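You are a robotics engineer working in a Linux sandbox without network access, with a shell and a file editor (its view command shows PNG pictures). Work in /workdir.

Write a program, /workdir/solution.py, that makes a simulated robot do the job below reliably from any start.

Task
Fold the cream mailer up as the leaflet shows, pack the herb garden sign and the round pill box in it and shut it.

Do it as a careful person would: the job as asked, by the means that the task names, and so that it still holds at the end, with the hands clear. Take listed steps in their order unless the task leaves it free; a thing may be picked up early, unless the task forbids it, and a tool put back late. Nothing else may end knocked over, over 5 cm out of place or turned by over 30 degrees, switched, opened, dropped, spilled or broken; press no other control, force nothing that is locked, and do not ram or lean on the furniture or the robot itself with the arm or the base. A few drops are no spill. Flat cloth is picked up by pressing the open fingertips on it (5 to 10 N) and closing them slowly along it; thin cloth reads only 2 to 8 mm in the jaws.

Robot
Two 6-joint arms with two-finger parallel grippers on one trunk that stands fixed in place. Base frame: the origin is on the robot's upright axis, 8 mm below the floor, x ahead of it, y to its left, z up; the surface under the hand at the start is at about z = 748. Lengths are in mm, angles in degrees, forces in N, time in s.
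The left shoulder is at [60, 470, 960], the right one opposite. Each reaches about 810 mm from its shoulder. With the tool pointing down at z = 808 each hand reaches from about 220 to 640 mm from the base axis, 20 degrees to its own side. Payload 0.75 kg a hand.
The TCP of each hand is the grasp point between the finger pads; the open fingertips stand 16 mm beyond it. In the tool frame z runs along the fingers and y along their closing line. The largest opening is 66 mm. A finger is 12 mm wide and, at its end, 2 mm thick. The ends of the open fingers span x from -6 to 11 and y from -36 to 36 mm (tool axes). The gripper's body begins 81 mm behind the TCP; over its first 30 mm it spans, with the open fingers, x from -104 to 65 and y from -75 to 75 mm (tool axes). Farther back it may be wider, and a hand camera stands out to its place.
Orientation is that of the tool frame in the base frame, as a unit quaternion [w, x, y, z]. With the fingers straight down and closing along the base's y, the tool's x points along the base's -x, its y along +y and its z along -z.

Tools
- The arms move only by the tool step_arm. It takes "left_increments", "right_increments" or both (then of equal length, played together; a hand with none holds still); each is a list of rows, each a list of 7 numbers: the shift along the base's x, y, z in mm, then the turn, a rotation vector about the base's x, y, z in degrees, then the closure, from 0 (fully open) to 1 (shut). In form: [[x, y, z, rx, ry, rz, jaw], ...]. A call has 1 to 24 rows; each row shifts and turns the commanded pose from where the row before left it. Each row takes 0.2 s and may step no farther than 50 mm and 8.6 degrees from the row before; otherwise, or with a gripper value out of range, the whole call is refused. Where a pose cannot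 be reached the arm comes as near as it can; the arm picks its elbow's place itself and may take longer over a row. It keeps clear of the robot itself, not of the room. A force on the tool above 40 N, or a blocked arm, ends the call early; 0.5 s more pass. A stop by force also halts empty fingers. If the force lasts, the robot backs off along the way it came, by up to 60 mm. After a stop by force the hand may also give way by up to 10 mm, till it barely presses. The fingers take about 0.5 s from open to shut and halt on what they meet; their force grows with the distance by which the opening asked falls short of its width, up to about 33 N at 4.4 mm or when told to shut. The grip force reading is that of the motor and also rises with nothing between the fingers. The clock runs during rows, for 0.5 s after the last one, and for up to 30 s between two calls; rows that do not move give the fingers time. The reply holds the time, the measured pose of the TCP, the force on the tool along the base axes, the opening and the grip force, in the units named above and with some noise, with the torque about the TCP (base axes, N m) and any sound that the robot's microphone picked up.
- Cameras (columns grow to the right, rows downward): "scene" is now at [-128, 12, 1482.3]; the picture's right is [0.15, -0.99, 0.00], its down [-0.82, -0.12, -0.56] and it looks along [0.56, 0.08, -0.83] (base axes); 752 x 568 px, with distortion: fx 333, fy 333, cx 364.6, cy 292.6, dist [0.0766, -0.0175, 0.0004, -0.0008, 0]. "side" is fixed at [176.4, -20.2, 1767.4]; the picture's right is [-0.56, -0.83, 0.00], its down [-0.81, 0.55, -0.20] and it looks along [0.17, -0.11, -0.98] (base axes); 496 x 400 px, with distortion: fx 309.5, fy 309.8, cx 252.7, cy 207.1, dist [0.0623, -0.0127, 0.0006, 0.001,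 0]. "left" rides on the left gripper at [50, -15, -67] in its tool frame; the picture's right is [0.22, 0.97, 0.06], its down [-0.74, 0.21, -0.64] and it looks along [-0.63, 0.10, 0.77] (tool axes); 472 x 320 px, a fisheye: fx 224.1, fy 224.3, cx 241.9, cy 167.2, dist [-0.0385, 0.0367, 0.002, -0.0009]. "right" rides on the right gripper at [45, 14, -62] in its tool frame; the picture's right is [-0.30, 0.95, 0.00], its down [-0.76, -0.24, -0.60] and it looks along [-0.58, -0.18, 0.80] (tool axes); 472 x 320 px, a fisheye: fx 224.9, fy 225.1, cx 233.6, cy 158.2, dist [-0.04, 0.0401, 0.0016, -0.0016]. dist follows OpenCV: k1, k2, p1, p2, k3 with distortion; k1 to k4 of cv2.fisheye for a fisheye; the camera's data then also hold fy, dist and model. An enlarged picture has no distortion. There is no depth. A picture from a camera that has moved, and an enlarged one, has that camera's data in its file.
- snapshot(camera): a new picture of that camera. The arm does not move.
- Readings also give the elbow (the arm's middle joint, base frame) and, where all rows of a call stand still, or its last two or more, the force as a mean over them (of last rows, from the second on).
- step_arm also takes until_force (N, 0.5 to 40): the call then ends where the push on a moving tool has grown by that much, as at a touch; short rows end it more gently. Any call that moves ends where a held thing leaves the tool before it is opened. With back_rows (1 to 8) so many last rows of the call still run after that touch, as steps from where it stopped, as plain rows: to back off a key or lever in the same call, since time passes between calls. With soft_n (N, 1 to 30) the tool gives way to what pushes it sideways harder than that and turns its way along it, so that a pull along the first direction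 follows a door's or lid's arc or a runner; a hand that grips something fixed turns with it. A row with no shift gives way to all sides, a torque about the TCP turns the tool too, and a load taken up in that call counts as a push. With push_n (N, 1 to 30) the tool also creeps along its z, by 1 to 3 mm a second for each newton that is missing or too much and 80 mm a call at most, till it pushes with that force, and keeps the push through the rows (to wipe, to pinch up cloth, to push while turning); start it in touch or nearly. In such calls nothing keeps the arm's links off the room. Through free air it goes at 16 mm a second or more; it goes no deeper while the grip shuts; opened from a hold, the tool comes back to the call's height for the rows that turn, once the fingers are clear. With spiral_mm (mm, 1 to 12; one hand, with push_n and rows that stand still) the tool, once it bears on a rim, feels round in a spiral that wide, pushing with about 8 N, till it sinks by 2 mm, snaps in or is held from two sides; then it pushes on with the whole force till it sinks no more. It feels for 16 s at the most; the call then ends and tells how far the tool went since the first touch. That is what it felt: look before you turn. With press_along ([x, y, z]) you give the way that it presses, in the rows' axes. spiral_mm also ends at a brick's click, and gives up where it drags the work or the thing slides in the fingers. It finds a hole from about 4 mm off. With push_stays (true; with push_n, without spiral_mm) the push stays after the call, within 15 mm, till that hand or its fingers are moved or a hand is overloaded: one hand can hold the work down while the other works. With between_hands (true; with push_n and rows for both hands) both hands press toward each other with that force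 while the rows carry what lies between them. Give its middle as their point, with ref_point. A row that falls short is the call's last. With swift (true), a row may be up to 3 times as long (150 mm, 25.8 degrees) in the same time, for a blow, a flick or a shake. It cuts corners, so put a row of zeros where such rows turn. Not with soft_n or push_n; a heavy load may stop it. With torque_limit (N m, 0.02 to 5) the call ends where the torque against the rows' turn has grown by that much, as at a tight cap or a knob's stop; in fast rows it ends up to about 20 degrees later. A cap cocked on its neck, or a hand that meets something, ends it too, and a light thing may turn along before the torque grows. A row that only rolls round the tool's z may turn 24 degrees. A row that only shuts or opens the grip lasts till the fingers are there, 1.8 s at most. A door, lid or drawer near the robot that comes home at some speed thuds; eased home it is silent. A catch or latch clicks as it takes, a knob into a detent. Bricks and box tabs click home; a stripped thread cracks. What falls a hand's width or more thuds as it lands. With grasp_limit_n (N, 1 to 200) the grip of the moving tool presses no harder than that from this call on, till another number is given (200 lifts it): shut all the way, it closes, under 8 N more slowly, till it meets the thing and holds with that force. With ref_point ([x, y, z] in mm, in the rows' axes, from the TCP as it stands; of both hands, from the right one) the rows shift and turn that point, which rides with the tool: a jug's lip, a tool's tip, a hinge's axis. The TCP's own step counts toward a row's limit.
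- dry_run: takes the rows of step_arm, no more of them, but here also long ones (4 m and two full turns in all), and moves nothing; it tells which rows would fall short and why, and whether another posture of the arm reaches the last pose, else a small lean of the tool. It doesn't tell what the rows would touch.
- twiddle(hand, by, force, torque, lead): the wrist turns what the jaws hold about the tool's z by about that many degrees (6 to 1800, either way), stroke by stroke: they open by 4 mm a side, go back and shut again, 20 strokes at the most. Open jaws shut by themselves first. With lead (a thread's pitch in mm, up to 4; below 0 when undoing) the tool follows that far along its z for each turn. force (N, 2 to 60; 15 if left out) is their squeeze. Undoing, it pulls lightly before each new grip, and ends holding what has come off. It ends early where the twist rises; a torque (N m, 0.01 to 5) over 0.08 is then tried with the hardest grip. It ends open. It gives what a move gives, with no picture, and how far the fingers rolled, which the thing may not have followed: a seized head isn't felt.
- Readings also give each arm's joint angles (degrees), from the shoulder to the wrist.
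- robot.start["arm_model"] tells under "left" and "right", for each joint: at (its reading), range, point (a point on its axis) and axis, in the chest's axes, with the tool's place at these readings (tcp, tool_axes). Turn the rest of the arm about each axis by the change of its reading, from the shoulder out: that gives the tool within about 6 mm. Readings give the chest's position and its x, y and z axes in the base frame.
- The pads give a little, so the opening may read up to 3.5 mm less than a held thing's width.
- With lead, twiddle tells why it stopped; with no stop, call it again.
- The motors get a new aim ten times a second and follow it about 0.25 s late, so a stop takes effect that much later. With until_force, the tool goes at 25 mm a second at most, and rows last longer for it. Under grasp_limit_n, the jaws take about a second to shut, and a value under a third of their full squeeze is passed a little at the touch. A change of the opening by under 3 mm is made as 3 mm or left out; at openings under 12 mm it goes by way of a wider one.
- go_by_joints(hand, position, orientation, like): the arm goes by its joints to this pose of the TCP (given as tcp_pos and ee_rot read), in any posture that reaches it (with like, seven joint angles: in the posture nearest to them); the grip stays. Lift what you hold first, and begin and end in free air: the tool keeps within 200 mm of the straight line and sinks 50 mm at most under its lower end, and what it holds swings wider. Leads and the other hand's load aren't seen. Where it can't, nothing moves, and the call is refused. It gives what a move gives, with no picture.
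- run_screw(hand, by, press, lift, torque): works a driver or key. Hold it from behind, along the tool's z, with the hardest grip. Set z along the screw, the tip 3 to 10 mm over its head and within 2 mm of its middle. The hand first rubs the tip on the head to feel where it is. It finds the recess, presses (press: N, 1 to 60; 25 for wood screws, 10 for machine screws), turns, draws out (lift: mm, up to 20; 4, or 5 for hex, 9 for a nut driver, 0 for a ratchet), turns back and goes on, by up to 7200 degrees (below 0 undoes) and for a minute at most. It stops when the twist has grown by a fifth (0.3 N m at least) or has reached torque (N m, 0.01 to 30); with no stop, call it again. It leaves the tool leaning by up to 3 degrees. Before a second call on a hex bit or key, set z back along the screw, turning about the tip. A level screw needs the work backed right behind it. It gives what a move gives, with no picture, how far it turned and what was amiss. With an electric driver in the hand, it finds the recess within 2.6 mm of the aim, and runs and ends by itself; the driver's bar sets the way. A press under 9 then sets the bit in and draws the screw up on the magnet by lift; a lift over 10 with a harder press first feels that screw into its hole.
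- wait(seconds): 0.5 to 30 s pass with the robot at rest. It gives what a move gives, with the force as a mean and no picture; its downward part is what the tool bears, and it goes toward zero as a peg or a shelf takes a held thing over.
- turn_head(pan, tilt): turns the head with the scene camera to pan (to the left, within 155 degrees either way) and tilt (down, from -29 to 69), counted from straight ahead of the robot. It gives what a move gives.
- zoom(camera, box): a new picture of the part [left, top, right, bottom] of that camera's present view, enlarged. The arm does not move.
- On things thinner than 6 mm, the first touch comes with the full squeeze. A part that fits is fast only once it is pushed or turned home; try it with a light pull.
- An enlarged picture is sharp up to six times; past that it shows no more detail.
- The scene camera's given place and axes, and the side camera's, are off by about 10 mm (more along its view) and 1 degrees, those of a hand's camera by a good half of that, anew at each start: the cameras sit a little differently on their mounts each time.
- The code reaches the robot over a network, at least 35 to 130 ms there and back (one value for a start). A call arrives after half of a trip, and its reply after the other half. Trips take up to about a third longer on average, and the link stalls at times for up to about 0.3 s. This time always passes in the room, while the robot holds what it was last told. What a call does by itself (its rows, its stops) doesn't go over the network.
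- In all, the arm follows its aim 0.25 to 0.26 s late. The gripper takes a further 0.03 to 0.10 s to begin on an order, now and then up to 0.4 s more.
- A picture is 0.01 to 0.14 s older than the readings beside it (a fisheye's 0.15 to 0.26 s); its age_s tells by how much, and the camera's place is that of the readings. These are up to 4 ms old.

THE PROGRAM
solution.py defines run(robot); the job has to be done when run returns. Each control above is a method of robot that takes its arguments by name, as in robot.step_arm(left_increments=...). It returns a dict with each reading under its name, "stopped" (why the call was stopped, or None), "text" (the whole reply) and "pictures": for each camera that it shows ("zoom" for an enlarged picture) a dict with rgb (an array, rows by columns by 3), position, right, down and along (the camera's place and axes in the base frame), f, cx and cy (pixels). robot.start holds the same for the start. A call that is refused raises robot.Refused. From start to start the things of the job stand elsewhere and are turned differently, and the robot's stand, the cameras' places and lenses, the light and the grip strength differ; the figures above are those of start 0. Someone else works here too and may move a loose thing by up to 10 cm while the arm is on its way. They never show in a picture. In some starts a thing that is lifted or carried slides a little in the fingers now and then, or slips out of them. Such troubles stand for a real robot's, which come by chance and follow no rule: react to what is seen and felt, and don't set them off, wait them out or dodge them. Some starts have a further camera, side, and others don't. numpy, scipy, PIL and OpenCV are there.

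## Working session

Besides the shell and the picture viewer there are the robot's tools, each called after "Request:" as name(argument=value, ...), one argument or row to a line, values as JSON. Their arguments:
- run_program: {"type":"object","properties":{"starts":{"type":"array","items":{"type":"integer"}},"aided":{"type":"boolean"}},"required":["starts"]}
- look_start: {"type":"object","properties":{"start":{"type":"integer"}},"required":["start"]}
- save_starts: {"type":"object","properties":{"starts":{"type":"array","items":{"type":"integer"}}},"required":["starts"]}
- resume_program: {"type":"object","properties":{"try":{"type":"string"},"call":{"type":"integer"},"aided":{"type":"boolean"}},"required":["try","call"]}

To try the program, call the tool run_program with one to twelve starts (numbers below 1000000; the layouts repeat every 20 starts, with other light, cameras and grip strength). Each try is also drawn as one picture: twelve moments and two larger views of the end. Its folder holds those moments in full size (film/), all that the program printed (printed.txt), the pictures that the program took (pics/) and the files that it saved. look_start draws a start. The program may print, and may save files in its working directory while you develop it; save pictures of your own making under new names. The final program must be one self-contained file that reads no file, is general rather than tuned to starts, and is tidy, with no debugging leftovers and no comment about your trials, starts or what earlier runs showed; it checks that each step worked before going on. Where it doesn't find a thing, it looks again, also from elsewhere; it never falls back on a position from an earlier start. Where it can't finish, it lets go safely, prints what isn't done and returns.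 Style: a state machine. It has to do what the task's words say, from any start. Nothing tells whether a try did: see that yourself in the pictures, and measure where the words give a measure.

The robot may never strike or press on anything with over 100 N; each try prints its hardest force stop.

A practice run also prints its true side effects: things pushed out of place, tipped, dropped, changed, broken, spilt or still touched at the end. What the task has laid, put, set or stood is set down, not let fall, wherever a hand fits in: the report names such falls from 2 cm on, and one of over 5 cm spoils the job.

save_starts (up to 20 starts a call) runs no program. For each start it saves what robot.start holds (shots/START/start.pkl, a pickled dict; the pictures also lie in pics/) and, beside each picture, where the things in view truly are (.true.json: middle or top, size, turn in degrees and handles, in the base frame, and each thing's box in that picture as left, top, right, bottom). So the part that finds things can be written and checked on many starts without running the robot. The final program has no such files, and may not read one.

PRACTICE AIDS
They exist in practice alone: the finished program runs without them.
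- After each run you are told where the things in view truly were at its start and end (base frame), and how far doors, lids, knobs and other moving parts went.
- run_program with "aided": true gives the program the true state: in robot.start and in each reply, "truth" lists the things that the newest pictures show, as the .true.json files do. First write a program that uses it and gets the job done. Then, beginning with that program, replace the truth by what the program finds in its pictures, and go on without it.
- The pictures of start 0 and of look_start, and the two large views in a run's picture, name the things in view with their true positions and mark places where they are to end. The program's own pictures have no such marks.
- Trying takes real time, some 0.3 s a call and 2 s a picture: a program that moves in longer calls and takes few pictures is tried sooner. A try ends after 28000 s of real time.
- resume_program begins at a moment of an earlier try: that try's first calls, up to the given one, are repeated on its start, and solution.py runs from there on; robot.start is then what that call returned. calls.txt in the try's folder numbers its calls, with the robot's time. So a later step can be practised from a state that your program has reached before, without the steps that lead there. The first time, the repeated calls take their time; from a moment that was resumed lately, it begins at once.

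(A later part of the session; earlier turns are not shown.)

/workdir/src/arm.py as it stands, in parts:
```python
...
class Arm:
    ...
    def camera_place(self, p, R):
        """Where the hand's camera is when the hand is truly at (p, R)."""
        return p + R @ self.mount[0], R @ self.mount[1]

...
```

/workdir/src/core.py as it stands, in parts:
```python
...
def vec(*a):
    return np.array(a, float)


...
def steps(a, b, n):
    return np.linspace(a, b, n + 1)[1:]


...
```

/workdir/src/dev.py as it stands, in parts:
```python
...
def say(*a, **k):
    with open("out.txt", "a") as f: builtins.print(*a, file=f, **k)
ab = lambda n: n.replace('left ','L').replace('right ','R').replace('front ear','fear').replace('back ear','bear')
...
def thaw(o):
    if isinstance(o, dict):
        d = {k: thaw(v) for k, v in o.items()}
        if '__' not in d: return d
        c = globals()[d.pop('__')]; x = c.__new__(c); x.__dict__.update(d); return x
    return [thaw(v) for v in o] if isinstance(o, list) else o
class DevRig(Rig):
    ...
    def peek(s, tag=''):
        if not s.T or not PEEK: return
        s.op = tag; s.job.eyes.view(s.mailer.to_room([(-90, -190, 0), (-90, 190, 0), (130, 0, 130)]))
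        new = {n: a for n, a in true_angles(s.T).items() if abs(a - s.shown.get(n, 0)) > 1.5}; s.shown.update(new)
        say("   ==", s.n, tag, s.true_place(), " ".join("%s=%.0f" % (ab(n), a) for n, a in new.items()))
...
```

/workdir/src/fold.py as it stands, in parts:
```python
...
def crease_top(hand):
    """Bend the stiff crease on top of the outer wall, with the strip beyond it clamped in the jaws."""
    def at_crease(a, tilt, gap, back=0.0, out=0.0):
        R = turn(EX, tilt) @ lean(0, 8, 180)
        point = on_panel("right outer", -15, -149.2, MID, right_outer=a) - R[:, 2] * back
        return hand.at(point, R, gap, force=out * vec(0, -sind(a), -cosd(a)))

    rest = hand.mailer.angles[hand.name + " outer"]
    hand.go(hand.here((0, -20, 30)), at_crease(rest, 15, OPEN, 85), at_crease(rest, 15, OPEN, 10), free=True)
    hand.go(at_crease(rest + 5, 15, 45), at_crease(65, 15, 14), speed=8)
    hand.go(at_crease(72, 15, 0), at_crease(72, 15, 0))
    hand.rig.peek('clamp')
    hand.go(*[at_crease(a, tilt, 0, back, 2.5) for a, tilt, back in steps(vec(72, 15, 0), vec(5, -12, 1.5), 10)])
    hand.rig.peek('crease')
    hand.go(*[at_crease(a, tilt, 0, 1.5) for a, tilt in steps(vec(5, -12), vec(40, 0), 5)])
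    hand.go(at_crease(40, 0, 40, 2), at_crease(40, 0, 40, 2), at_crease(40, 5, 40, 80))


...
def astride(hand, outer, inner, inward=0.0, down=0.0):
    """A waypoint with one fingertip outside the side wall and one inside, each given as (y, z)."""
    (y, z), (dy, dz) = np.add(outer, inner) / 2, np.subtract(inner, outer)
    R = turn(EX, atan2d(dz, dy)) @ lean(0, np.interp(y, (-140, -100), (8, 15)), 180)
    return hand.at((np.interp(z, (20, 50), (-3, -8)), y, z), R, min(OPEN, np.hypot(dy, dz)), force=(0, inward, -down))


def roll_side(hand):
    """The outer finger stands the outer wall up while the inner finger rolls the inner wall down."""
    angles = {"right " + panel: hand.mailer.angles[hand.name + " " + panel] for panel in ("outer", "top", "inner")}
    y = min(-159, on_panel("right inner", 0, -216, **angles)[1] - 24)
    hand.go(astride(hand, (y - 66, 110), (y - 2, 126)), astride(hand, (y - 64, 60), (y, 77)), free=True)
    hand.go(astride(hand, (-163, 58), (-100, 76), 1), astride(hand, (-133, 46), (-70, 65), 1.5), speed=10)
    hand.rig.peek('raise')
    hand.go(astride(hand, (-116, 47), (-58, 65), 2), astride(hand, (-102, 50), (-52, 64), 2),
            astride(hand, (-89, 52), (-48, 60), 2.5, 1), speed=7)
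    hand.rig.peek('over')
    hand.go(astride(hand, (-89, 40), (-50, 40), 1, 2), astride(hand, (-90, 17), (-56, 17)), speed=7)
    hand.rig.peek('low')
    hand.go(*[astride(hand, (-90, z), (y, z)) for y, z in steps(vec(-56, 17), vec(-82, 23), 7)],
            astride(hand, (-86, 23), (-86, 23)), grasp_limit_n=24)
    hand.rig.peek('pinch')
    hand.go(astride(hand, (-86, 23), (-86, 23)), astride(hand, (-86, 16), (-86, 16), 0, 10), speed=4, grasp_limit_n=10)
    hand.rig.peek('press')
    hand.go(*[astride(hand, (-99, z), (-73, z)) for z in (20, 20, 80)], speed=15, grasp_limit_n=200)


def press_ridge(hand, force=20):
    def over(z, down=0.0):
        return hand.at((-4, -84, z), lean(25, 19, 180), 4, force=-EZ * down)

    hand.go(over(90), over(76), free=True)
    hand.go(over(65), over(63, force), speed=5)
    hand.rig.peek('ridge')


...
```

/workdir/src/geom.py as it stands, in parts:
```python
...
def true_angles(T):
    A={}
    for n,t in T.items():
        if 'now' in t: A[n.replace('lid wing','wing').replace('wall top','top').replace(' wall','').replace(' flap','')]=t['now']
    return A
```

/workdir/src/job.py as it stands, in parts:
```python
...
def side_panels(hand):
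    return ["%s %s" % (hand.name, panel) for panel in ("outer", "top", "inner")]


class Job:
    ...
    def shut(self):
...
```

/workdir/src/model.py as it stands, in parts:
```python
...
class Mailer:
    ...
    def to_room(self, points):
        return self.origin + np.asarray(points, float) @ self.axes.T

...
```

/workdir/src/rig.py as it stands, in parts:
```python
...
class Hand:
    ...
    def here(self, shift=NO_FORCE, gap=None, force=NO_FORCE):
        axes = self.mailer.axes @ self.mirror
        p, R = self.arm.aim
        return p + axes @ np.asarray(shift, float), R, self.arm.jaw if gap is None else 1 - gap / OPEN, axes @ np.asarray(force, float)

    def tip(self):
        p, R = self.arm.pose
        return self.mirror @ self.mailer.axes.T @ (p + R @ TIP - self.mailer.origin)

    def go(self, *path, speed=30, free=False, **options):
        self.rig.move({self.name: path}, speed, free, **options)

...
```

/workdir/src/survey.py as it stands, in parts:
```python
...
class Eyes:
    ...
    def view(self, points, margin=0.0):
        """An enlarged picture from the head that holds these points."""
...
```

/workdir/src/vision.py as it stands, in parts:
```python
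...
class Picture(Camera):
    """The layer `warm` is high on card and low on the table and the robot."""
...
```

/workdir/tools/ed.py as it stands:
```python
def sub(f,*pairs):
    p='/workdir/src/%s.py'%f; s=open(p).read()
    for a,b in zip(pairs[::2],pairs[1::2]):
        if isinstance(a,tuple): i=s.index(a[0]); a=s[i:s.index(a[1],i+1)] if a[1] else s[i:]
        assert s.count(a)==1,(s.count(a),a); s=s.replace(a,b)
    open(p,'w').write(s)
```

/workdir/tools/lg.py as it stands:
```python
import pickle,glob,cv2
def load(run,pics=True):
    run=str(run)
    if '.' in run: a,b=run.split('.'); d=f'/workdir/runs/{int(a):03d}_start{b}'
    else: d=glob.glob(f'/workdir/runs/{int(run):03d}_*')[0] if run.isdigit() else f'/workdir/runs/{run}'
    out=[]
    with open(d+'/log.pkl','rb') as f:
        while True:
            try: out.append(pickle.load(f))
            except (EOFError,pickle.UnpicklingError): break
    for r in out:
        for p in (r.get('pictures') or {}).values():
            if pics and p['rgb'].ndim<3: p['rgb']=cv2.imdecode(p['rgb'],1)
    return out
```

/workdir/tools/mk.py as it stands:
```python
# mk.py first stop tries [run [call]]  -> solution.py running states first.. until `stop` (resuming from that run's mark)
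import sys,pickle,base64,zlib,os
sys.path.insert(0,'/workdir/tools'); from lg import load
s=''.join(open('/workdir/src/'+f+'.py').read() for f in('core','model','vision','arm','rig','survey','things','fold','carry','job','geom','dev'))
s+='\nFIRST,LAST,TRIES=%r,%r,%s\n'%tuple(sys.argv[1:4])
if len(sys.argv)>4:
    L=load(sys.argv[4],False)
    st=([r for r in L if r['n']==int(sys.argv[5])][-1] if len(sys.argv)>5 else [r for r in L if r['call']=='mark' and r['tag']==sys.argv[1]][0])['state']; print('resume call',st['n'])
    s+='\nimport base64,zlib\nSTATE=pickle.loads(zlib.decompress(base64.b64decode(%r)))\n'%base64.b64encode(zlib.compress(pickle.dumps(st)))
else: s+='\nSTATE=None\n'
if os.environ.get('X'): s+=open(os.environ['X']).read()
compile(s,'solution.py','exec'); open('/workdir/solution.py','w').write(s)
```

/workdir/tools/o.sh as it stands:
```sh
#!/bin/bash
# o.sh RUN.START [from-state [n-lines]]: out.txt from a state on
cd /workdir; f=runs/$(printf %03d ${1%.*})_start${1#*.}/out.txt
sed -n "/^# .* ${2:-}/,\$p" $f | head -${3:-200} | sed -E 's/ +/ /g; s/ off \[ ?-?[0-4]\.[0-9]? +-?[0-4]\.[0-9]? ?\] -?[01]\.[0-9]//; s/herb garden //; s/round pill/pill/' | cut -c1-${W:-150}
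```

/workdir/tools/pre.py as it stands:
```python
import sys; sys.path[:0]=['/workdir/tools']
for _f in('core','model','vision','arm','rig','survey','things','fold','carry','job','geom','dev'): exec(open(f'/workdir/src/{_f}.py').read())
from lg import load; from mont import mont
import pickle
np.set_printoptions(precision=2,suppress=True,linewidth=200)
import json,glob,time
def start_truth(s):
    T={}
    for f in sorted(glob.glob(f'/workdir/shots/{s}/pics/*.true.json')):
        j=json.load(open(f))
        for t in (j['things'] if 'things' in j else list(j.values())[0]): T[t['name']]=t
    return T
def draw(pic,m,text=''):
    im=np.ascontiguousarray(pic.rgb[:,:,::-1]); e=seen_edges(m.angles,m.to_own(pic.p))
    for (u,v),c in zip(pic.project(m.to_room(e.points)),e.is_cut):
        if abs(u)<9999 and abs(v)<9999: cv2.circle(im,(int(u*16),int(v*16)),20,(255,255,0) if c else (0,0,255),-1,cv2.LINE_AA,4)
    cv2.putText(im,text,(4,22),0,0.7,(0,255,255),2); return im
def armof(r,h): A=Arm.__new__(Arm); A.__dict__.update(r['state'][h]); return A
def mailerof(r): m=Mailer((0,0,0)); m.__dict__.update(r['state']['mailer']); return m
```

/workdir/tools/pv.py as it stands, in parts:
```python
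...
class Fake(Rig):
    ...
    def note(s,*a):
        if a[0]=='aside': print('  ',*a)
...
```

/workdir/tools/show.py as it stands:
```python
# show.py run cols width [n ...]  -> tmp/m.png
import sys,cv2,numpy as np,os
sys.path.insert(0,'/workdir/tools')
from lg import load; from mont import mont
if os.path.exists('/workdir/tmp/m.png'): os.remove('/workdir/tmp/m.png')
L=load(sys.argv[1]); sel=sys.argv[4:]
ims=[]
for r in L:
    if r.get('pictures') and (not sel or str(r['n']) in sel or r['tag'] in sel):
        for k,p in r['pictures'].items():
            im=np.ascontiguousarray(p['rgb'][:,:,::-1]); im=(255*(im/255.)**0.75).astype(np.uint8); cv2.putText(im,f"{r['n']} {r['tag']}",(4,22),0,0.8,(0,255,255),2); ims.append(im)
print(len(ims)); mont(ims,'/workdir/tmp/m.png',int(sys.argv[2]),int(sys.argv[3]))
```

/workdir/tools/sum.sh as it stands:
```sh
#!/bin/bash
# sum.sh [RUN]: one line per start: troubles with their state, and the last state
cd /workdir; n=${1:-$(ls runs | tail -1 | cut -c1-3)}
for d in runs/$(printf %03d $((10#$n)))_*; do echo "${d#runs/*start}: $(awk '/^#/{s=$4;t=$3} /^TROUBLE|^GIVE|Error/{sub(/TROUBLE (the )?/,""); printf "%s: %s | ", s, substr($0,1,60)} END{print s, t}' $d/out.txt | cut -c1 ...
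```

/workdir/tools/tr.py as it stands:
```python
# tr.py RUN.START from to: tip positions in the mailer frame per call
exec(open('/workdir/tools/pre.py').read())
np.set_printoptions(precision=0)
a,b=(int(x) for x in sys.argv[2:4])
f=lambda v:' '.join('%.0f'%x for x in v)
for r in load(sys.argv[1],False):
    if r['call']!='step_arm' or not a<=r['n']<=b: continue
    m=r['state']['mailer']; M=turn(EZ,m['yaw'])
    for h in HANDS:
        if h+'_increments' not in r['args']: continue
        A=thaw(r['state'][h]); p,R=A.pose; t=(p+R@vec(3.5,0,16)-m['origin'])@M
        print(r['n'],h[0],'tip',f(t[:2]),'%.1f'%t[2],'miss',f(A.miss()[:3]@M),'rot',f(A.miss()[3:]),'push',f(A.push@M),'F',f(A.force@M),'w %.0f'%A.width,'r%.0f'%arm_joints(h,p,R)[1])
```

View /workdir/tmp/m.png

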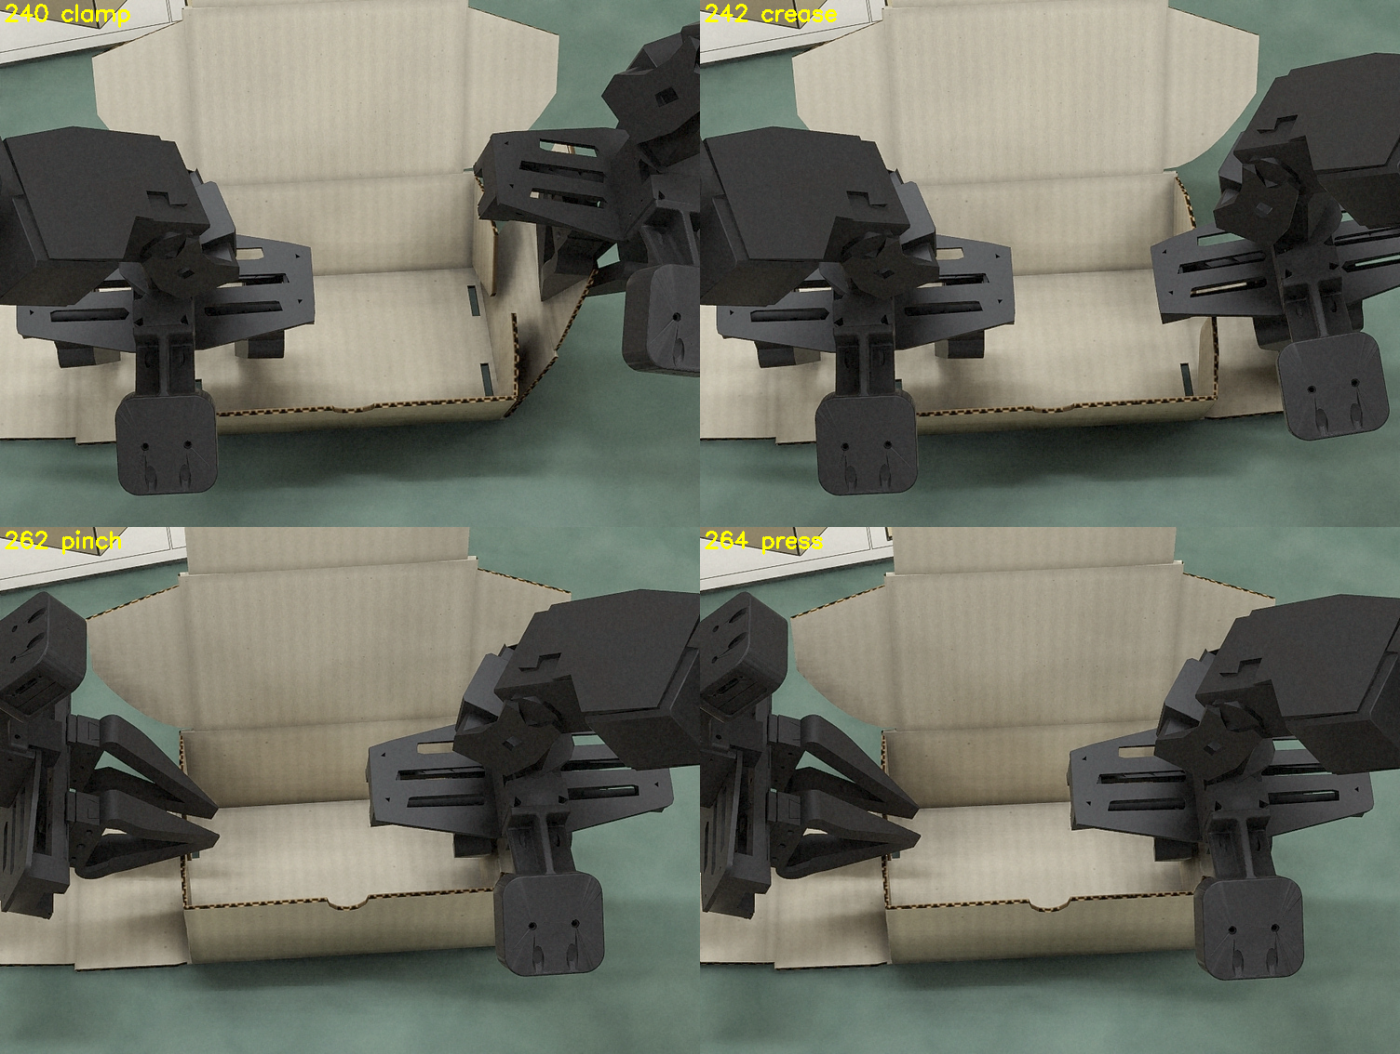

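```bash
cd /workdir && cat > exp/x2.py <<'E'
def xp(self):
    rig,m,hand=self.rig,self.mailer,self.right
    def rep(tag):
        self.eyes.view(m.to_room([(-90,-190,0),(-90,190,0),(130,0,130)]))
        A=true_angles({n:rig.T[n] for n in rig.fresh})
        say(tag,'z %.1f'%hand.tip()[2],'F',hand.arm.force,'w',hand.arm.width,{ab(k):round(v,1) for k,v in A.items() if k in side_panels(hand)})
    rep('start')
    for grip,forces in ((10,(10,16,22)),(6,(8,14)),(15,(20,27)),(10,(22,))):
        for F in forces:
            try: hand.go(astride(hand,(-86,23),(-86,23)) if F==forces[0] else hand.here(force=hand.arm.push), astride(hand,(-86,16),(-86,16),0,F),speed=4,grasp_limit_n=grip)
            except Trouble as e: say(e)
            rep('grip %d F %d'%(grip,F))
        hand.go(astride(hand,(-86,16),(-86,16)),grasp_limit_n=3)
        hand.go(astride(hand,(-91,20),(-77,20)),astride(hand,(-91,20),(-77,20)),astride(hand,(-91,23),(-77,23)),grasp_limit_n=24)
        rep('open')
        hand.go(astride(hand,(-86,23),(-86,23)),astride(hand,(-86,23),(-86,23)),grasp_limit_n=24)
        rep('pinch')
Job.right_side=xp
E
X=exp/x2.py python3 tools/mk.py right_side end 1 60.14 262; head -3 runs/060_start14/calls.txt; tail -2 runs/060_start14/calls.txt
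```

```text
resume call 262
1 3.4 s step_arm
2 4.7 s turn_head
3 4.9 s snapshot
404 581.0 s step_arm
405 582.1 s step_arm
```

Request:
resume_program(
  try="runs/060_start14",
  call=262,
  aided=true,
)

```text
start 14: the program ran to its end; ended at 423 s after 37 calls; force stops 0; side effects: om right side is still touched; om right inner is still touched; om left front ear is still touched; om left back ear is still touched; picture: runs/061_start14/film.png
truly, at the start (base frame, mm): cream mailer middle [339.0, 142.0, 734.0], turned -93.0 degrees; herb garden sign middle [334.0, -219.0, 740.0], turned -175.0 degrees; cream mailer inside top [343.0, 142.0, 735.0], turned -93.0 degrees; round pill box middle [245.0, 439.0, 741.0], turned 33.0 degrees; cream mailer left inner wall middle [348.0, 328.0, 734.0], turned to 0.0 degrees (shut 90.0, open 0.0); cream mailer left wall top middle [347.0, 295.0, 734.0], turned to 0.0 degrees (shut 90.0, open 0.0); cream mailer left outer wall middle [345.0, 261.0, 734.0], turned to -0.0 degrees (shut 90.0, open 0.0); cream mailer right inner wall middle [330.0, -43.0, 734.0], turned to 0.0 degrees (shut 90.0, open 0.0); cream mailer right wall top middle [332.0, -10.0, 734.0], turned to 0.0 degrees (shut 90.0, open 0.0); cream mailer right outer wall middle [333.0, 24.0, 734.0], turned to -0.0 degrees (shut 90.0, open 0.0); cream mailer left back ear middle [427.0, 247.0, 734.0], turned to 0.0 degrees (shut 90.0, open 0.0); cream mailer right front ear middle [251.0, 38.0, 734.0], turned to -0.0 degrees (shut 90.0, open 0.0); cream mailer left front ear middle [261.0, 255.0, 734.0], turned to -0.0 degrees (shut 90.0, open 0.0); cream mailer right back ear middle [417.0, 30.0, 734.0], turned to 0.0 degrees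 (shut 90.0, open 0.0); cream mailer left lid wing middle [512.0, 234.0, 734.0], turned to 0.0 degrees (shut 90.0, open 0.0); cream mailer front wall middle [255.0, 147.0, 734.0], turned to 0.0 degrees (shut 90.0, open 0.0)
truly, at the end (base frame, mm): cream mailer middle [415.0, -26.0, 734.0], turned -87.0 degrees; herb garden sign middle [298.0, -413.0, 740.0], turned -175.0 degrees; cream mailer inside top [419.0, -26.0, 736.0], turned -87.0 degrees; round pill box middle [245.0, 439.0, 741.0], turned 33.0 degrees; cream mailer right inner wall middle [418.0, -108.0, 767.0], turned to 106.4 degrees (shut 90.0, open 0.0); cream mailer right outer wall middle [418.0, -114.0, 765.0], turned to 89.8 degrees (shut 90.0, open 0.0); cream mailer right front ear middle [386.0, -113.0, 765.0], turned to 89.5 degrees (shut 90.0, open 0.0); cream mailer right wall top middle [418.0, -111.0, 796.0], turned to 73.8 degrees (shut 90.0, open 0.0); cream mailer right back ear middle [452.0, -110.0, 766.0], turned to 89.5 degrees (shut 90.0, open 0.0); cream mailer left front ear middle [378.0, 58.0, 765.0], turned to 88.1 degrees (shut 90.0, open 0.0); cream mailer left back ear middle [445.0, 60.0, 766.0], turned to 89.8 degrees (shut 90.0, open 0.0); cream mailer left outer wall middle [409.0, 93.0, 734.0], turned to 0.4 degrees (shut 90.0, open 0.0); cream mailer left lid wing middle [479.0, 76.0, 847.0], turned to 0.0 degrees (shut 90.0, open 0.0); cream mailer left wall top middle [408.0, 127.0, 734.0], turned to 0.1 degrees (shut 90.0, open 0.0); cream mailer front wall middle [358.0, -29.0, 764.0], turned to 86.0 degrees (shut 90.0, open 0.0); cream mailer back wall middle [472.0, -23.0, 765.0], turned to 82.8 degrees (shut 90.0, open 0.0)
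truly, parts that move: cream mailer left inner wall turns from 90 (shut) to 0 (open) degrees: 0 at the start, 0 to 3.1 on the way, 0.2 at the end; cream mailer left wall top turns from 90 (shut) to 0 (open) degrees: 0 at the start, -0.3 to 1.9 on the way, 0.1 at the end; cream mailer left outer wall turns from 90 (shut) to 0 (open) degrees: -0 at the start, -6.6 to 1 on the way, 0.4 at the end; cream mailer right inner wall turns from 90 (shut) to 0 (open) degrees: 0 at the start, 0 to 112 on the way, 106.4 at the end; cream mailer right wall top turns from 90 (shut) to 0 (open) degrees: 0 at the start, 0 to 78.7 on the way, 73.8 at the end; cream mailer right outer wall turns from 90 (shut) to 0 (open) degrees: -0 at the start, -0 to 93.2 on the way, 89.8 at the end; cream mailer left back ear turns from 90 (shut) to 0 (open) degrees: 0 at the start, -1.3 to 167.3 on the way, 89.8 at the end; cream mailer right front ear turns from 90 (shut) to 0 (open) degrees: -0 at the start, -5.3 to 162.5 on the way, 89.5 at the end
```

```bash
cd /workdir && cat runs/061_start14/out.txt | cut -c1-150
```

```text
# 262 t=0 xp
start z 21.7 F [ 3.   5.3 -4.1] w 8.4 {'Router': 90.0, 'Rinner': 111.0, 'Rtop': 69.0}
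grip 10 F 10 z 18.3 F [-3.5 -3.2 15.2] w 8.4 {'Router': 90.0, 'Rinner': 110.9, 'Rtop': 69.1}
grip 10 F 16 z 18.2 F [-3.6 -1.1 19.3] w 8.4 {'Router': 90.0, 'Rinner': 110.8, 'Rtop': 69.3}
grip 10 F 22 z 18.1 F [-2.8 -1.6 22.6] w 8.2 {'Router': 90.0, 'Rinner': 110.2, 'Rtop': 69.9}
open z 22.7 F [ 3.4  4.4 -0.1] w 14.2 {'Rinner': 106.7, 'Router': 89.5, 'Rtop': 66.8}
pinch z 22.5 F [0.9 1.6 0.1] w 8.2 {'Rinner': 112.0, 'Router': 90.1, 'Rtop': 67.9}
grip 6 F 8 z 22.3 F [-8.2 -6.5 20.7] w 8.2 {'Rinner': 111.9, 'Router': 90.1, 'Rtop': 68.1}
grip 6 F 14 z 22.1 F [-8.3 -6.9 24.7] w 8.4 {'Rinner': 111.5, 'Router': 90.2, 'Rtop': 68.5}
open z 21.1 F [ 2.   3.3 -3. ] w 13.8 {'Rinner': 107.4, 'Router': 89.6, 'Rtop': 66.8}
pinch z 21.0 F [5.  5.8 0.2] w 8.2 {'Rinner': 112.0, 'Router': 90.0, 'Rtop': 68.0}
grip 15 F 20 z 20.5 F [-5.1 -4.1 26.2] w 8.2 {'Rinner': 111.5, 'Router': 90.0, 'Rtop': 68.5}
    286 r miss [-1.4  1.4 -9.5] F [ 2.3  4.9 16.6] w 8.8
grip 15 F 27 z 6.4 F [ 2.3  4.9 16.6] w 8.8 {'Router': 89.9, 'Rinner': 109.0, 'Rtop': 71.1}
    288 r miss [ -2.7   1.4 -11.5] F [ 0.1  2.6 -3.3] w 9.2
open z 22.4 F [ 1.4  2.  -1.9] w 14.1 {'Rinner': 108.6, 'Router': 89.8, 'Rtop': 70.4}
pinch z 22.6 F [3.9 5.5 0.6] w 8.2 {'Rinner': 109.8, 'Router': 89.9, 'Rtop': 70.3}
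    293 r miss [-1.6  0.2 -9.2] F [ 1.3  4.1 12.1] w 9.0
grip 10 F 22 z 6.7 F [ 1.3  4.1 12.1] w 9.0 {'Router': 89.8, 'Rinner': 105.3, 'Rtop': 75.0}
    295 r miss [ -2.8   0.3 -10.6] F [-1.7  0.5 -1.3] w 9.2
open z 21.4 F [ 2.4  2.  -1.5] w 14.1 {'Rinner': 105.1, 'Router': 89.7, 'Rtop': 74.0}
pinch z 20.7 F [ 1.9  3.9 -0.4] w 8.4 {'Rinner': 106.4, 'Router': 89.8, 'Rtop': 73.8}
# 299 t=423 done
```

```bash
cd /workdir && python3 - <<'E'
exec(open('tools/ed.py').read())
sub('fold',('    hand.go(at_crease(rest + 5, 15, 45)',"    hand.go(at_crease(40, 0, 40, 2), at_crease(40, 0, 40, 2), at_crease(40, 5, 40, 80))"),'''    hand.go(at_crease(rest + 5, 15, 45, -2), at_crease(65, 15, 14, -2.5), speed=8)
    hand.go(at_crease(72, 15, 0, -2.5), at_crease(72, 15, 0, -2.5))
    hand.rig.peek('clamp')
    hand.go(*[at_crease(a, tilt, 0, back, 2.5) for a, tilt, back in steps(vec(72, 15, -2.5), vec(5, -16, 0.5), 10)])
    hand.rig.peek('crease')
    hand.go(*[at_crease(a, tilt, 0, 1) for a, tilt in steps(vec(5, -16), vec(40, 0), 5)])
    hand.go(at_crease(40, 0, 40, 2), at_crease(40, 0, 40, 2), at_crease(40, 5, 40, 80))''')
E
cat tools/ed.py; grep -n -A16 "^def crease_top" src/fold.py | tail -10; sed -n '/^def crease_top/,/^def right_walls/p' src/fold.py | tail -6
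```

```text
def sub(f,*pairs):
    p='/workdir/src/%s.py'%f; s=open(p).read()
    for a,b in zip(pairs[::2],pairs[1::2]):
        if isinstance(a,tuple): i=s.index(a[0]); a=s[i:s.index(a[1],i+1)] if a[1] else s[i:]
        assert s.count(a)==1,(s.count(a),a); s=s.replace(a,b)
    open(p,'w').write(s)
223-    rest = hand.mailer.angles[hand.name + " outer"]
224-    hand.go(hand.here((0, -20, 30)), at_crease(rest, 15, OPEN, 85), at_crease(rest, 15, OPEN, 10), free=True)
225-    hand.go(at_crease(rest + 5, 15, 45, -2), at_crease(65, 15, 14, -2.5), speed=8)
226-    hand.go(at_crease(72, 15, 0, -2.5), at_crease(72, 15, 0, -2.5))
227-    hand.rig.peek('clamp')
228-    hand.go(*[at_crease(a, tilt, 0, back, 2.5) for a, tilt, back in steps(vec(72, 15, -2.5), vec(5, -16, 0.5), 10)])
229-    hand.rig.peek('crease')
230-    hand.go(*[at_crease(a, tilt, 0, 1) for a, tilt in steps(vec(5, -16), vec(40, 0), 5)])
231-    hand.go(at_crease(40, 0, 40, 2), at_crease(40, 0, 40, 2), at_crease(40, 5, 40, 80))    hand.go(at_crease(40, 0, 40, 2), at_crease(40, 0, 40, 2), at_crease(40, 5, 40, 80))
232-
    hand.rig.peek('crease')
    hand.go(*[at_crease(a, tilt, 0, 1) for a, tilt in steps(vec(5, -16), vec(40, 0), 5)])
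    hand.go(at_crease(40, 0, 40, 2), at_crease(40, 0, 40, 2), at_crease(40, 5, 40, 80))    hand.go(at_crease(40, 0, 40, 2), at_crease(40, 0, 40, 2), at_crease(40, 5, 40, 80))


def right_walls(hand):
```

```bash
cd /workdir && python3 - <<'E'
exec(open('tools/ed.py').read())
l="    hand.go(at_crease(40, 0, 40, 2), at_crease(40, 0, 40, 2), at_crease(40, 5, 40, 80))"
sub('fold',l+l,l,
('''    hand.go(*[astride(hand, (-90, z), (y, z)) for y, z in steps(vec(-56, 17)''','\n\ndef press_ridge'),
'''    hand.go(*[astride(hand, (-90, z), (y, z)) for y, z in steps(vec(-56, 17), vec(-82, 23), 7)], grasp_limit_n=20)
    for squeeze in (20, 14):
        if "click" not in hand.rig.heard:
            stroke_down(hand, squeeze)
    hand.go(*[astride(hand, (-99, z), (-73, z)) for z in (24, 80)], speed=15, grasp_limit_n=200)


def stroke_down(hand, squeeze):
    """Pinch the rolled wall and bear down till the fingers slide, which draws the tabs into their slots."""
    def pinch(z, gap=0.0, down=0.0):
        return astride(hand, (-85 - gap / 2, z), (-85 + gap / 2, z), 0, down)

    hand.go(pinch(24), pinch(24), grasp_limit_n=squeeze)
    hand.rig.peek('pinch')
    for down in (12, 17, 22, 27):
        hand.go(pinch(17, 0, down), speed=4, grasp_limit_n=10)
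        z = hand.tip()[2]
        hand.rig.note('stroke', down, z, hand.arm.force[2], hand.arm.width)
        if z < 13:
            break
    hand.rig.peek('press')
    hand.go(pinch(z), pinch(z, 17), pinch(z, 17), pinch(24, 17), speed=10)
''')
E
python3 tools/pv.py pack 14 2>&1 | tail -12; python3 tools/mk.py right_side end 3 60.14
```

```text
START 14
   aside [ 295. -395.  732.] 180.2692430782356
   ?? slide 31 | 8 r:Rwing(2,rail,7)
   ?? slide 33 | 9 r:Rbear(0,tip+,8) r:Rwing(0,d405,8)
   ?? scoop 54 | 9 hands(9,d405/rail,8)
   ?? scoop 56 | 7 hands(8,d405/rail,0)
   ?? side_wall 302 | 5 l:Lfear(0,tip-,2) l:Lbear(0,tip+,2)
   ?? press_ridge 296 | 7 r:Router(0,tip+,6) r:Rtop(0,tip+,6) r:Rinner(0,tip-,6)
   ?? start_side 192 | 2 r:Router(0,tip+,1) r:Rtop(0,tip+,1) r:Rinner(0,tip-,1)
   ?? start_side 197 | 9 r:Router(0,tip+,8) r:Rtop(0,tip+,8) r:Rinner(0,tip-,8)
   ?? leave_box 184 | 12 r:Router(0,tip+,3) r:Rtop(0,tip+,3) r:Rinner(0,tip-,3)
resume call 215
```

Request:
resume_program(
  try="runs/060_start14",
  call=215,
  aided=true,
)

```text
start 14: the program ran to its end; ended at 672 s after 220 calls; force stops 0; side effects: none; picture: runs/062_start14/film.png
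truly, at the start (base frame, mm): cream mailer middle [339.0, 142.0, 734.0], turned -93.0 degrees; herb garden sign middle [334.0, -219.0, 740.0], turned -175.0 degrees; cream mailer inside top [343.0, 142.0, 735.0], turned -93.0 degrees; round pill box middle [245.0, 439.0, 741.0], turned 33.0 degrees; cream mailer left inner wall middle [348.0, 328.0, 734.0], turned to 0.0 degrees (shut 90.0, open 0.0); cream mailer left wall top middle [347.0, 295.0, 734.0], turned to 0.0 degrees (shut 90.0, open 0.0); cream mailer left outer wall middle [345.0, 261.0, 734.0], turned to -0.0 degrees (shut 90.0, open 0.0); cream mailer right inner wall middle [330.0, -43.0, 734.0], turned to 0.0 degrees (shut 90.0, open 0.0); cream mailer right wall top middle [332.0, -10.0, 734.0], turned to 0.0 degrees (shut 90.0, open 0.0); cream mailer right outer wall middle [333.0, 24.0, 734.0], turned to -0.0 degrees (shut 90.0, open 0.0); cream mailer left back ear middle [427.0, 247.0, 734.0], turned to 0.0 degrees (shut 90.0, open 0.0); cream mailer right front ear middle [251.0, 38.0, 734.0], turned to -0.0 degrees (shut 90.0, open 0.0); cream mailer left front ear middle [261.0, 255.0, 734.0], turned to -0.0 degrees (shut 90.0, open 0.0); cream mailer right back ear middle [417.0, 30.0, 734.0], turned to 0.0 degrees (shut 90.0, open 0.0); cream mailer left lid wing middle [512.0, 234.0, 734.0], turned to 0.0 degrees (shut 90.0, open 0.0); cream mailer front wall middle [255.0, 147.0, 734.0], turned to 0.0 degrees (shut 90.0, open 0.0)
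truly, at the end (base frame, mm): cream mailer middle [362.0, -27.0, 734.0], turned -88.0 degrees; herb garden sign middle [372.0, -60.0, 743.0], turned 1.0 degrees; cream mailer inside top [366.0, -27.0, 735.0], turned -88.0 degrees; round pill box middle [370.0, 7.0, 744.0], turned -145.0 degrees; cream mailer left lid wing middle [378.0, 51.0, 842.0], turned to 89.8 degrees (shut 90.0, open 0.0); cream mailer right lid wing middle [384.0, -103.0, 842.0], turned to 89.9 degrees (shut 90.0, open 0.0); cream mailer left wall top middle [358.0, 58.0, 795.0], turned to 82.6 degrees (shut 90.0, open 0.0); cream mailer right wall top middle [365.0, -112.0, 795.0], turned to 93.6 degrees (shut 90.0, open 0.0); cream mailer left outer wall middle [358.0, 61.0, 765.0], turned to 89.6 degrees (shut 90.0, open 0.0); cream mailer left back ear middle [388.0, 59.0, 763.0], turned to 89.5 degrees (shut 90.0, open 0.0); cream mailer right outer wall middle [365.0, -116.0, 765.0], turned to 89.6 degrees (shut 90.0, open 0.0); cream mailer left inner wall middle [359.0, 54.0, 766.0], turned to 96.7 degrees (shut 90.0, open 0.0); cream mailer right back ear middle [395.0, -111.0, 763.0], turned to 89.5 degrees (shut 90.0, open 0.0); cream mailer right inner wall middle [365.0, -108.0, 765.0], turned to 85.7 degrees (shut 90.0, open 0.0); cream mailer right front ear middle [335.0, -113.0, 763.0], turned to 89.5 degrees (shut 90.0, open 0.0); cream mailer left front ear middle [328.0, 57.0, 763.0], turned to 89.5 degrees (shut 90.0, open 0.0)
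truly, parts that move: cream mailer left inner wall turns from 90 (shut) to 0 (open) degrees: 0 at the start, 0 to 107.7 on the way, 96.7 at the end; cream mailer left wall top turns from 90 (shut) to 0 (open) degrees: 0 at the start, -0.3 to 99.3 on the way, 82.6 at the end; cream mailer left outer wall turns from 90 (shut) to 0 (open) degrees: -0 at the start, -6.6 to 90.4 on the way, 89.6 at the end; cream mailer right inner wall turns from 90 (shut) to 0 (open) degrees: 0 at the start, 0 to 109.9 on the way, 85.7 at the end; cream mailer right wall top turns from 90 (shut) to 0 (open) degrees: 0 at the start, 0 to 100.6 on the way, 93.6 at the end; cream mailer right outer wall turns from 90 (shut) to 0 (open) degrees: -0 at the start, -0 to 93.3 on the way, 89.6 at the end; cream mailer left back ear turns from 90 (shut) to 0 (open) degrees: 0 at the start, -1.3 to 167.3 on the way, 89.5 at the end; cream mailer right front ear turns from 90 (shut) to 0 (open) degrees: -0 at the start, -5.3 to 162.5 on the way, 89.5 at the end
```

```bash
cd /workdir && tools/sum.sh; grep -E "^#|TROUBLE|!!|stroke|== .* (ears|over|low|pinch|press|ridge|crease|clamp)" runs/062_start14/out.txt | sed -E 's/off \[[^]]*\]//' | cut -c1-140 | head -60
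```

```text
14: done t=672
# 215 t=0 right_side
   == 240 clamp  -0.3 Rinner=6 Rtop=5 Router=70
   == 242 crease  -0.3 Rtop=101 Router=3
   == 252 ears  -0.1 Lbear=91 Lfear=86 front=84 back=83 lid=-1
   == 258 over  -0.2 Rtop=81 Router=90 Rfear=90 Rbear=90
   == 260 low  -0.2 Rinner=64 Rtop=89
   == 263 pinch  -0.2 TILT 1 Rinner=110 Rtop=70 Lbear=94 Lfear=89
    . 264 stroke 12 19.29 15.2 8.4
    . 265 stroke 17 19.19 20.7 8.4
   !! 266 stroke_down ['heard: click, click']
    . 266 stroke 22 18.39 24.5 8.4
    . 267 stroke 27 17.19 26.7 8.5
   == 268 press  -0.2 Rinner=100 Rtop=80 Lbear=92 Lfear=87
# 275 t=413 left_side
   == 283 ridge  -0.0 Rinner=91 Rtop=90 front=88 back=88
   == 302 clamp  -0.2 Linner=7 Ltop=6 Louter=69 Lbear=87 Lfear=87
   == 304 crease  -0.2 Ltop=96 Louter=6 Lbear=86 Lfear=83
   == 313 over  -0.3 Louter=90 Lbear=90 Lfear=90
   == 315 low  -0.3 Linner=51 Ltop=99
   == 318 pinch  0.7 TILT 1 Linner=108 Ltop=72
    . 319 stroke 12 20.05 19.3 8.4
    . 320 stroke 17 19.77 22.2 8.4
   !! 321 stroke_down ['heard: click, click']
    . 321 stroke 22 18.97 23.9 8.5
    . 322 stroke 27 3.0 11.3 9.2
   == 323 press  0.7 Linner=98 Ltop=83
# 330 t=494 pack
# 370 t=561 flaps
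   == 379 clamp  -0.1 lid=-2
# 416 t=650 shut
# 435 t=672 done
```

```bash
cd /workdir; tools/o.sh 62.14 shut 30 | cut -c1-150; python3 tools/tr.py 62.14 417 430 | grep " r tip"; for s in 2 3 7 8 19; do echo "= $s"; tools/o.sh 59.$s shut 30 | grep -E "==|miss" | cut -c1-120; done;  python3 tools/show.py 62.14 3 520 roof entry in down 433 434
```

```text
# 416 t=650 shut
 look 418 0.55 [404. -23.5] 2 off [ 5.9 -4.6] -0.5 lid=1 tuck=61
 == 421 roof off [ 5.9 -4.6] -0.5 back=91 lid=16 tuck=112
 422 r miss [ 8.1 -6.2 3.1] F [ 0.4 -0.2 5.2] w 61.6
 == 423 entry off [-9.2 -6.2] -1.5 tuck=123
 424 r miss [10.1 -4. 7.9] F [2.7 2.6 5.5] w 61.6
 == 425 in off [-9.2 -5.2] -1.5 lid=29
 426 r miss [16.5 -2.7 23.3] F [-3.3 -9.4 27.9] w 66.0
 == 427 down off [-25.1 -3.8] 0.5 TILT 2 lid=26 tuck=114
 look 430 0.17 [418.2 -23.9] -2 off [-56. -5.2] 4.1 
 look 431 0.45 [355.7 -22.8] 3 off [ 6.1 -4.5] -0.5 
# 435 t=672 done
417 r tip -29 -256 149.9 miss 2 0 -0 rot 0 -0 -0 push 0 0 0 F -2 0 0 w 66 r365
419 r tip 58 -11 179.3 miss 2 1 2 rot 0 1 -0 push 0 0 0 F 6 3 -1 w 63 r579
420 r tip 20 -13 123.1 miss 2 -1 -1 rot 0 -0 -0 push -1 -0 -5 F 2 -0 5 w 64 r539
422 r tip -1 -18 96.3 miss 8 -6 3 rot 1 -1 1 push 2 -0 -4 F 0 -0 5 w 62 r450
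424 r tip -7 -16 86.6 miss 10 -4 8 rot 1 -1 1 push 3 -0 -4 F 3 3 6 w 62 r418
426 r tip -20 -12 90.4 miss 16 -3 23 rot 3 -2 -1 push 0 0 -8 F -4 -9 28 w 66 r419
428 r tip -35 -10 106.1 miss 2 -0 -1 rot 0 -0 0 push 0 0 0 F -0 -0 -3 w 65 r419
429 r tip -31 -255 148.0 miss -0 1 -2 rot -0 -0 0 push 0 0 0 F 3 1 -2 w 64 r363
= 2
 == 397 roof back=91 lid=24 tuck=114
 == 399 entry lid=52
 == 401 in lid=64
 == 403 down off [-8.8 -0.7] -0.2 lid=91 tuck=88
= 3
 == 408 roof back=91 lid=22 tuck=115
 == 410 entry lid=49 tuck=118
 == 412 in lid=62
 == 414 down off [-10.8 -0.6] -1.1 front=89 lid=91 tuck=88
= 7
 == 407 roof off [-5. 1.3] 0.6 back=91 lid=24 tuck=113
 == 409 entry lid=56
 == 411 in lid=69 tuck=110
 == 413 down off [-6. 0.3] 0.6 lid=91 tuck=88
= 8
 == 404 roof back=91 lid=22 tuck=113
 == 406 entry lid=52 tuck=115
 == 408 in lid=65
 == 410 down off [-11.8 -0.6] 0.2 lid=91 tuck=88
= 19
 == 392 roof back=91 lid=20 tuck=113
 == 394 entry lid=50 tuck=117
 == 396 in lid=63
 == 398 down off [-6.2 1.7] 0.2 lid=91 tuck=88
6
```

View /workdir/tmp/m.png

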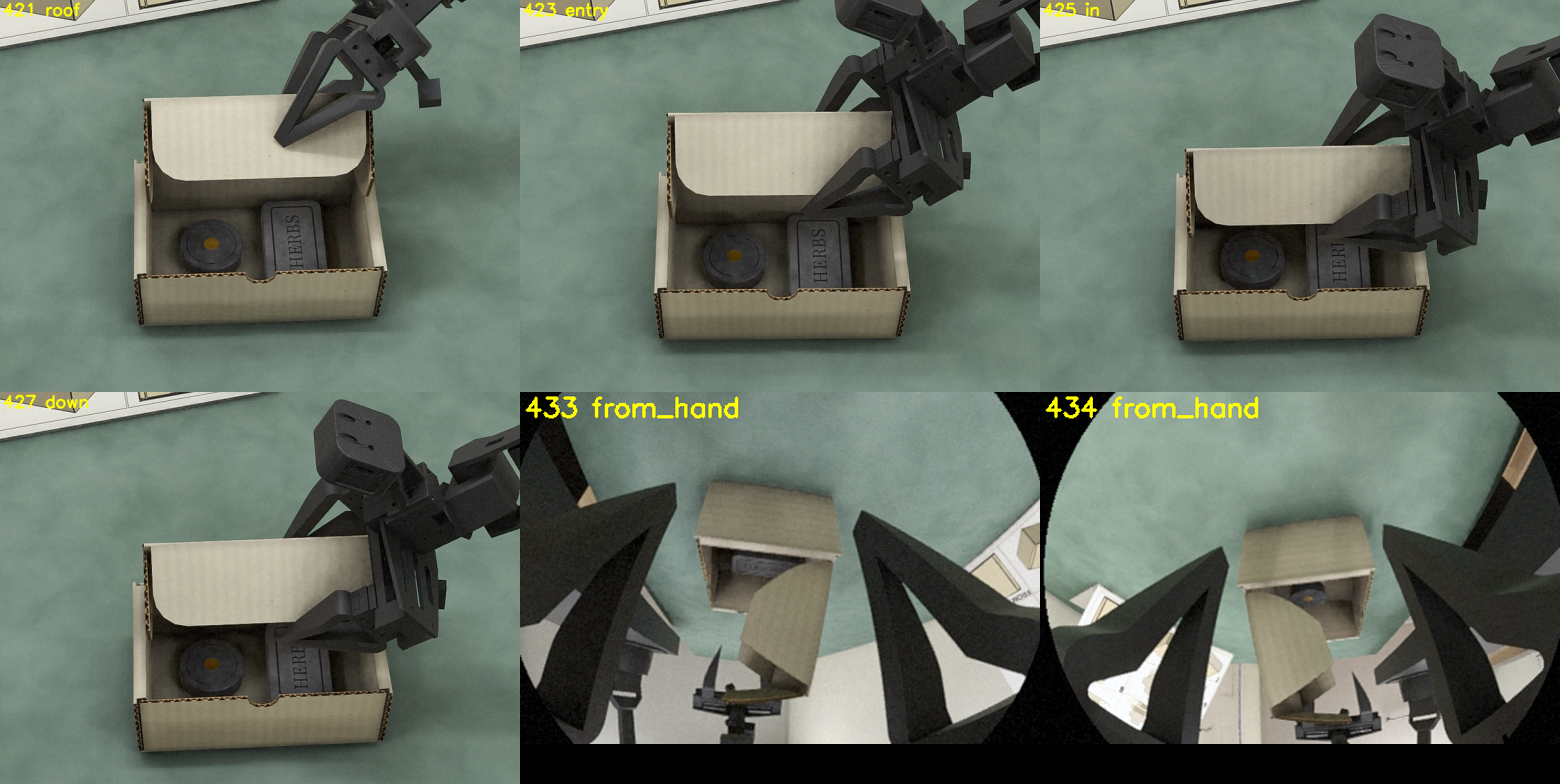

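```bash
cd /workdir && cat tools/pre.py | head -50; sed -n '/^def seen_edges/,/^class Mailer/p' src/model.py; sed -n '/^PANELS/,/^}/p' src/model.py | head -5; cat > tmp/s1.py <<'E'
exec(open('/workdir/tools/pre.py').read())
D={}
for run in ('59.2','59.3','59.7','59.8','59.19','62.14'):
    L=load(run); S=[r for r in L if r['call'] in('snapshot','zoom')][-3:]
    pics=[]
    for r in S:
        k,=r['pictures']; P=Picture(r['pictures'][k])
        if k=='zoom': e=thaw(r['state']['job'])['eyes'].scene; P.p,P.R=e.p,e.R
        else: A=thaw(r['state'][k]); P.p,P.R=A.camera_place(*A.pose)
        pics.append((r['pictures'][k],P.p,P.R))
    D[run]=(pics,S[-1]['state']['mailer'])
pickle.dump(D,open('/workdir/tmp/shut.pkl','wb'))
E
python3 tmp/s1.py
```

```text
import sys; sys.path[:0]=['/workdir/tools']
for _f in('core','model','vision','arm','rig','survey','things','fold','carry','job','geom','dev'): exec(open(f'/workdir/src/{_f}.py').read())
from lg import load; from mont import mont
import pickle
np.set_printoptions(precision=2,suppress=True,linewidth=200)
import json,glob,time
def start_truth(s):
    T={}
    for f in sorted(glob.glob(f'/workdir/shots/{s}/pics/*.true.json')):
        j=json.load(open(f))
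        for t in (j['things'] if 'things' in j else list(j.values())[0]): T[t['name']]=t
    return T
def draw(pic,m,text=''):
    im=np.ascontiguousarray(pic.rgb[:,:,::-1]); e=seen_edges(m.angles,m.to_own(pic.p))
    for (u,v),c in zip(pic.project(m.to_room(e.points)),e.is_cut):
        if abs(u)<9999 and abs(v)<9999: cv2.circle(im,(int(u*16),int(v*16)),20,(255,255,0) if c else (0,0,255),-1,cv2.LINE_AA,4)
    cv2.putText(im,text,(4,22),0,0.7,(0,255,255),2); return im
def armof(r,h): A=Arm.__new__(Arm); A.__dict__.update(r['state'][h]); return A
def mailerof(r): m=Mailer((0,0,0)); m.__dict__.update(r['state']['mailer']); return m
def seen_edges(angles, eye, ignored=(), absent=()):
    """The edges that show from `eye`: those against the table, and cut edges that face it."""
    R, t = frames(angles)
    present = np.array([index for index, name in enumerate(PANELS) if name not in absent])

    def first_hit(targets):
        start = np.einsum("kij,ki->kj", R[present], eye - t[present])[:, None]
        rays = (targets - eye) @ R[present]
        share = (MID - start[..., 2]) / (rays[..., 2] + 1e-9)
        hit = panel_at(start + rays * share[..., None]) == present[:, None]
        return np.where(hit, share, np.inf).min(0)

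    own = np.isin(EDGE_PANELS, [index for index, name in enumerate(PANELS) if name not in ignored and name not in absent])
    flat, panels = EDGE_POINTS[own], EDGE_PANELS[own]
    points = np.einsum("nij,nj->ni", R[panels], flat) + t[panels]
    normals, faces = np.einsum("nij,nj->ni", R[panels], EDGE_NORMALS[own]), R[panels, :, 2]
    distance = np.linalg.norm(eye - points, axis=1)
    view = (eye - points) / distance[:, None]
    facing, open_to = (normals * view).sum(1), (faces * view).sum(1)
    weights = np.hypot(facing, open_to) + 1e-6
    outward = (normals * abs(open_to)[:, None] - faces * (np.sign(open_to) * facing)[:, None]) / weights[:, None]
    side = MID * np.clip((faces * outward).sum(1) * 20, -1, 1)[:, None]
    border = points + faces * side
    rim = np.isinf(first_hit(border + outward * 2.2))
    rim[rim] = np.isinf(first_hit(border[rim] + outward[rim] * 6))
    cut = EDGE_IS_CUT[own] & (facing > 0.4)
    cut[cut] = np.minimum(first_hit(points[cut] + normals[cut]), first_hit(points[cut] + outward[cut] * 0.5)) > 1 - 4 / distance[cut]
    return Edges(np.vstack([(flat + EZ * side)[rim], flat[cut]]), np.r_[panels[rim], panels[cut]],
                 np.vstack([border[rim], points[cut]]), np.vstack([outward[rim], outward[cut]]),
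                 np.arange(rim.sum() + cut.sum()) >= rim.sum(), np.r_[weights[rim], weights[cut]])
PANELS = mailer_panels()


def folded(angles):
    """For each panel the (R, t) that takes its flat points to where they lie at these crease angles."""
```

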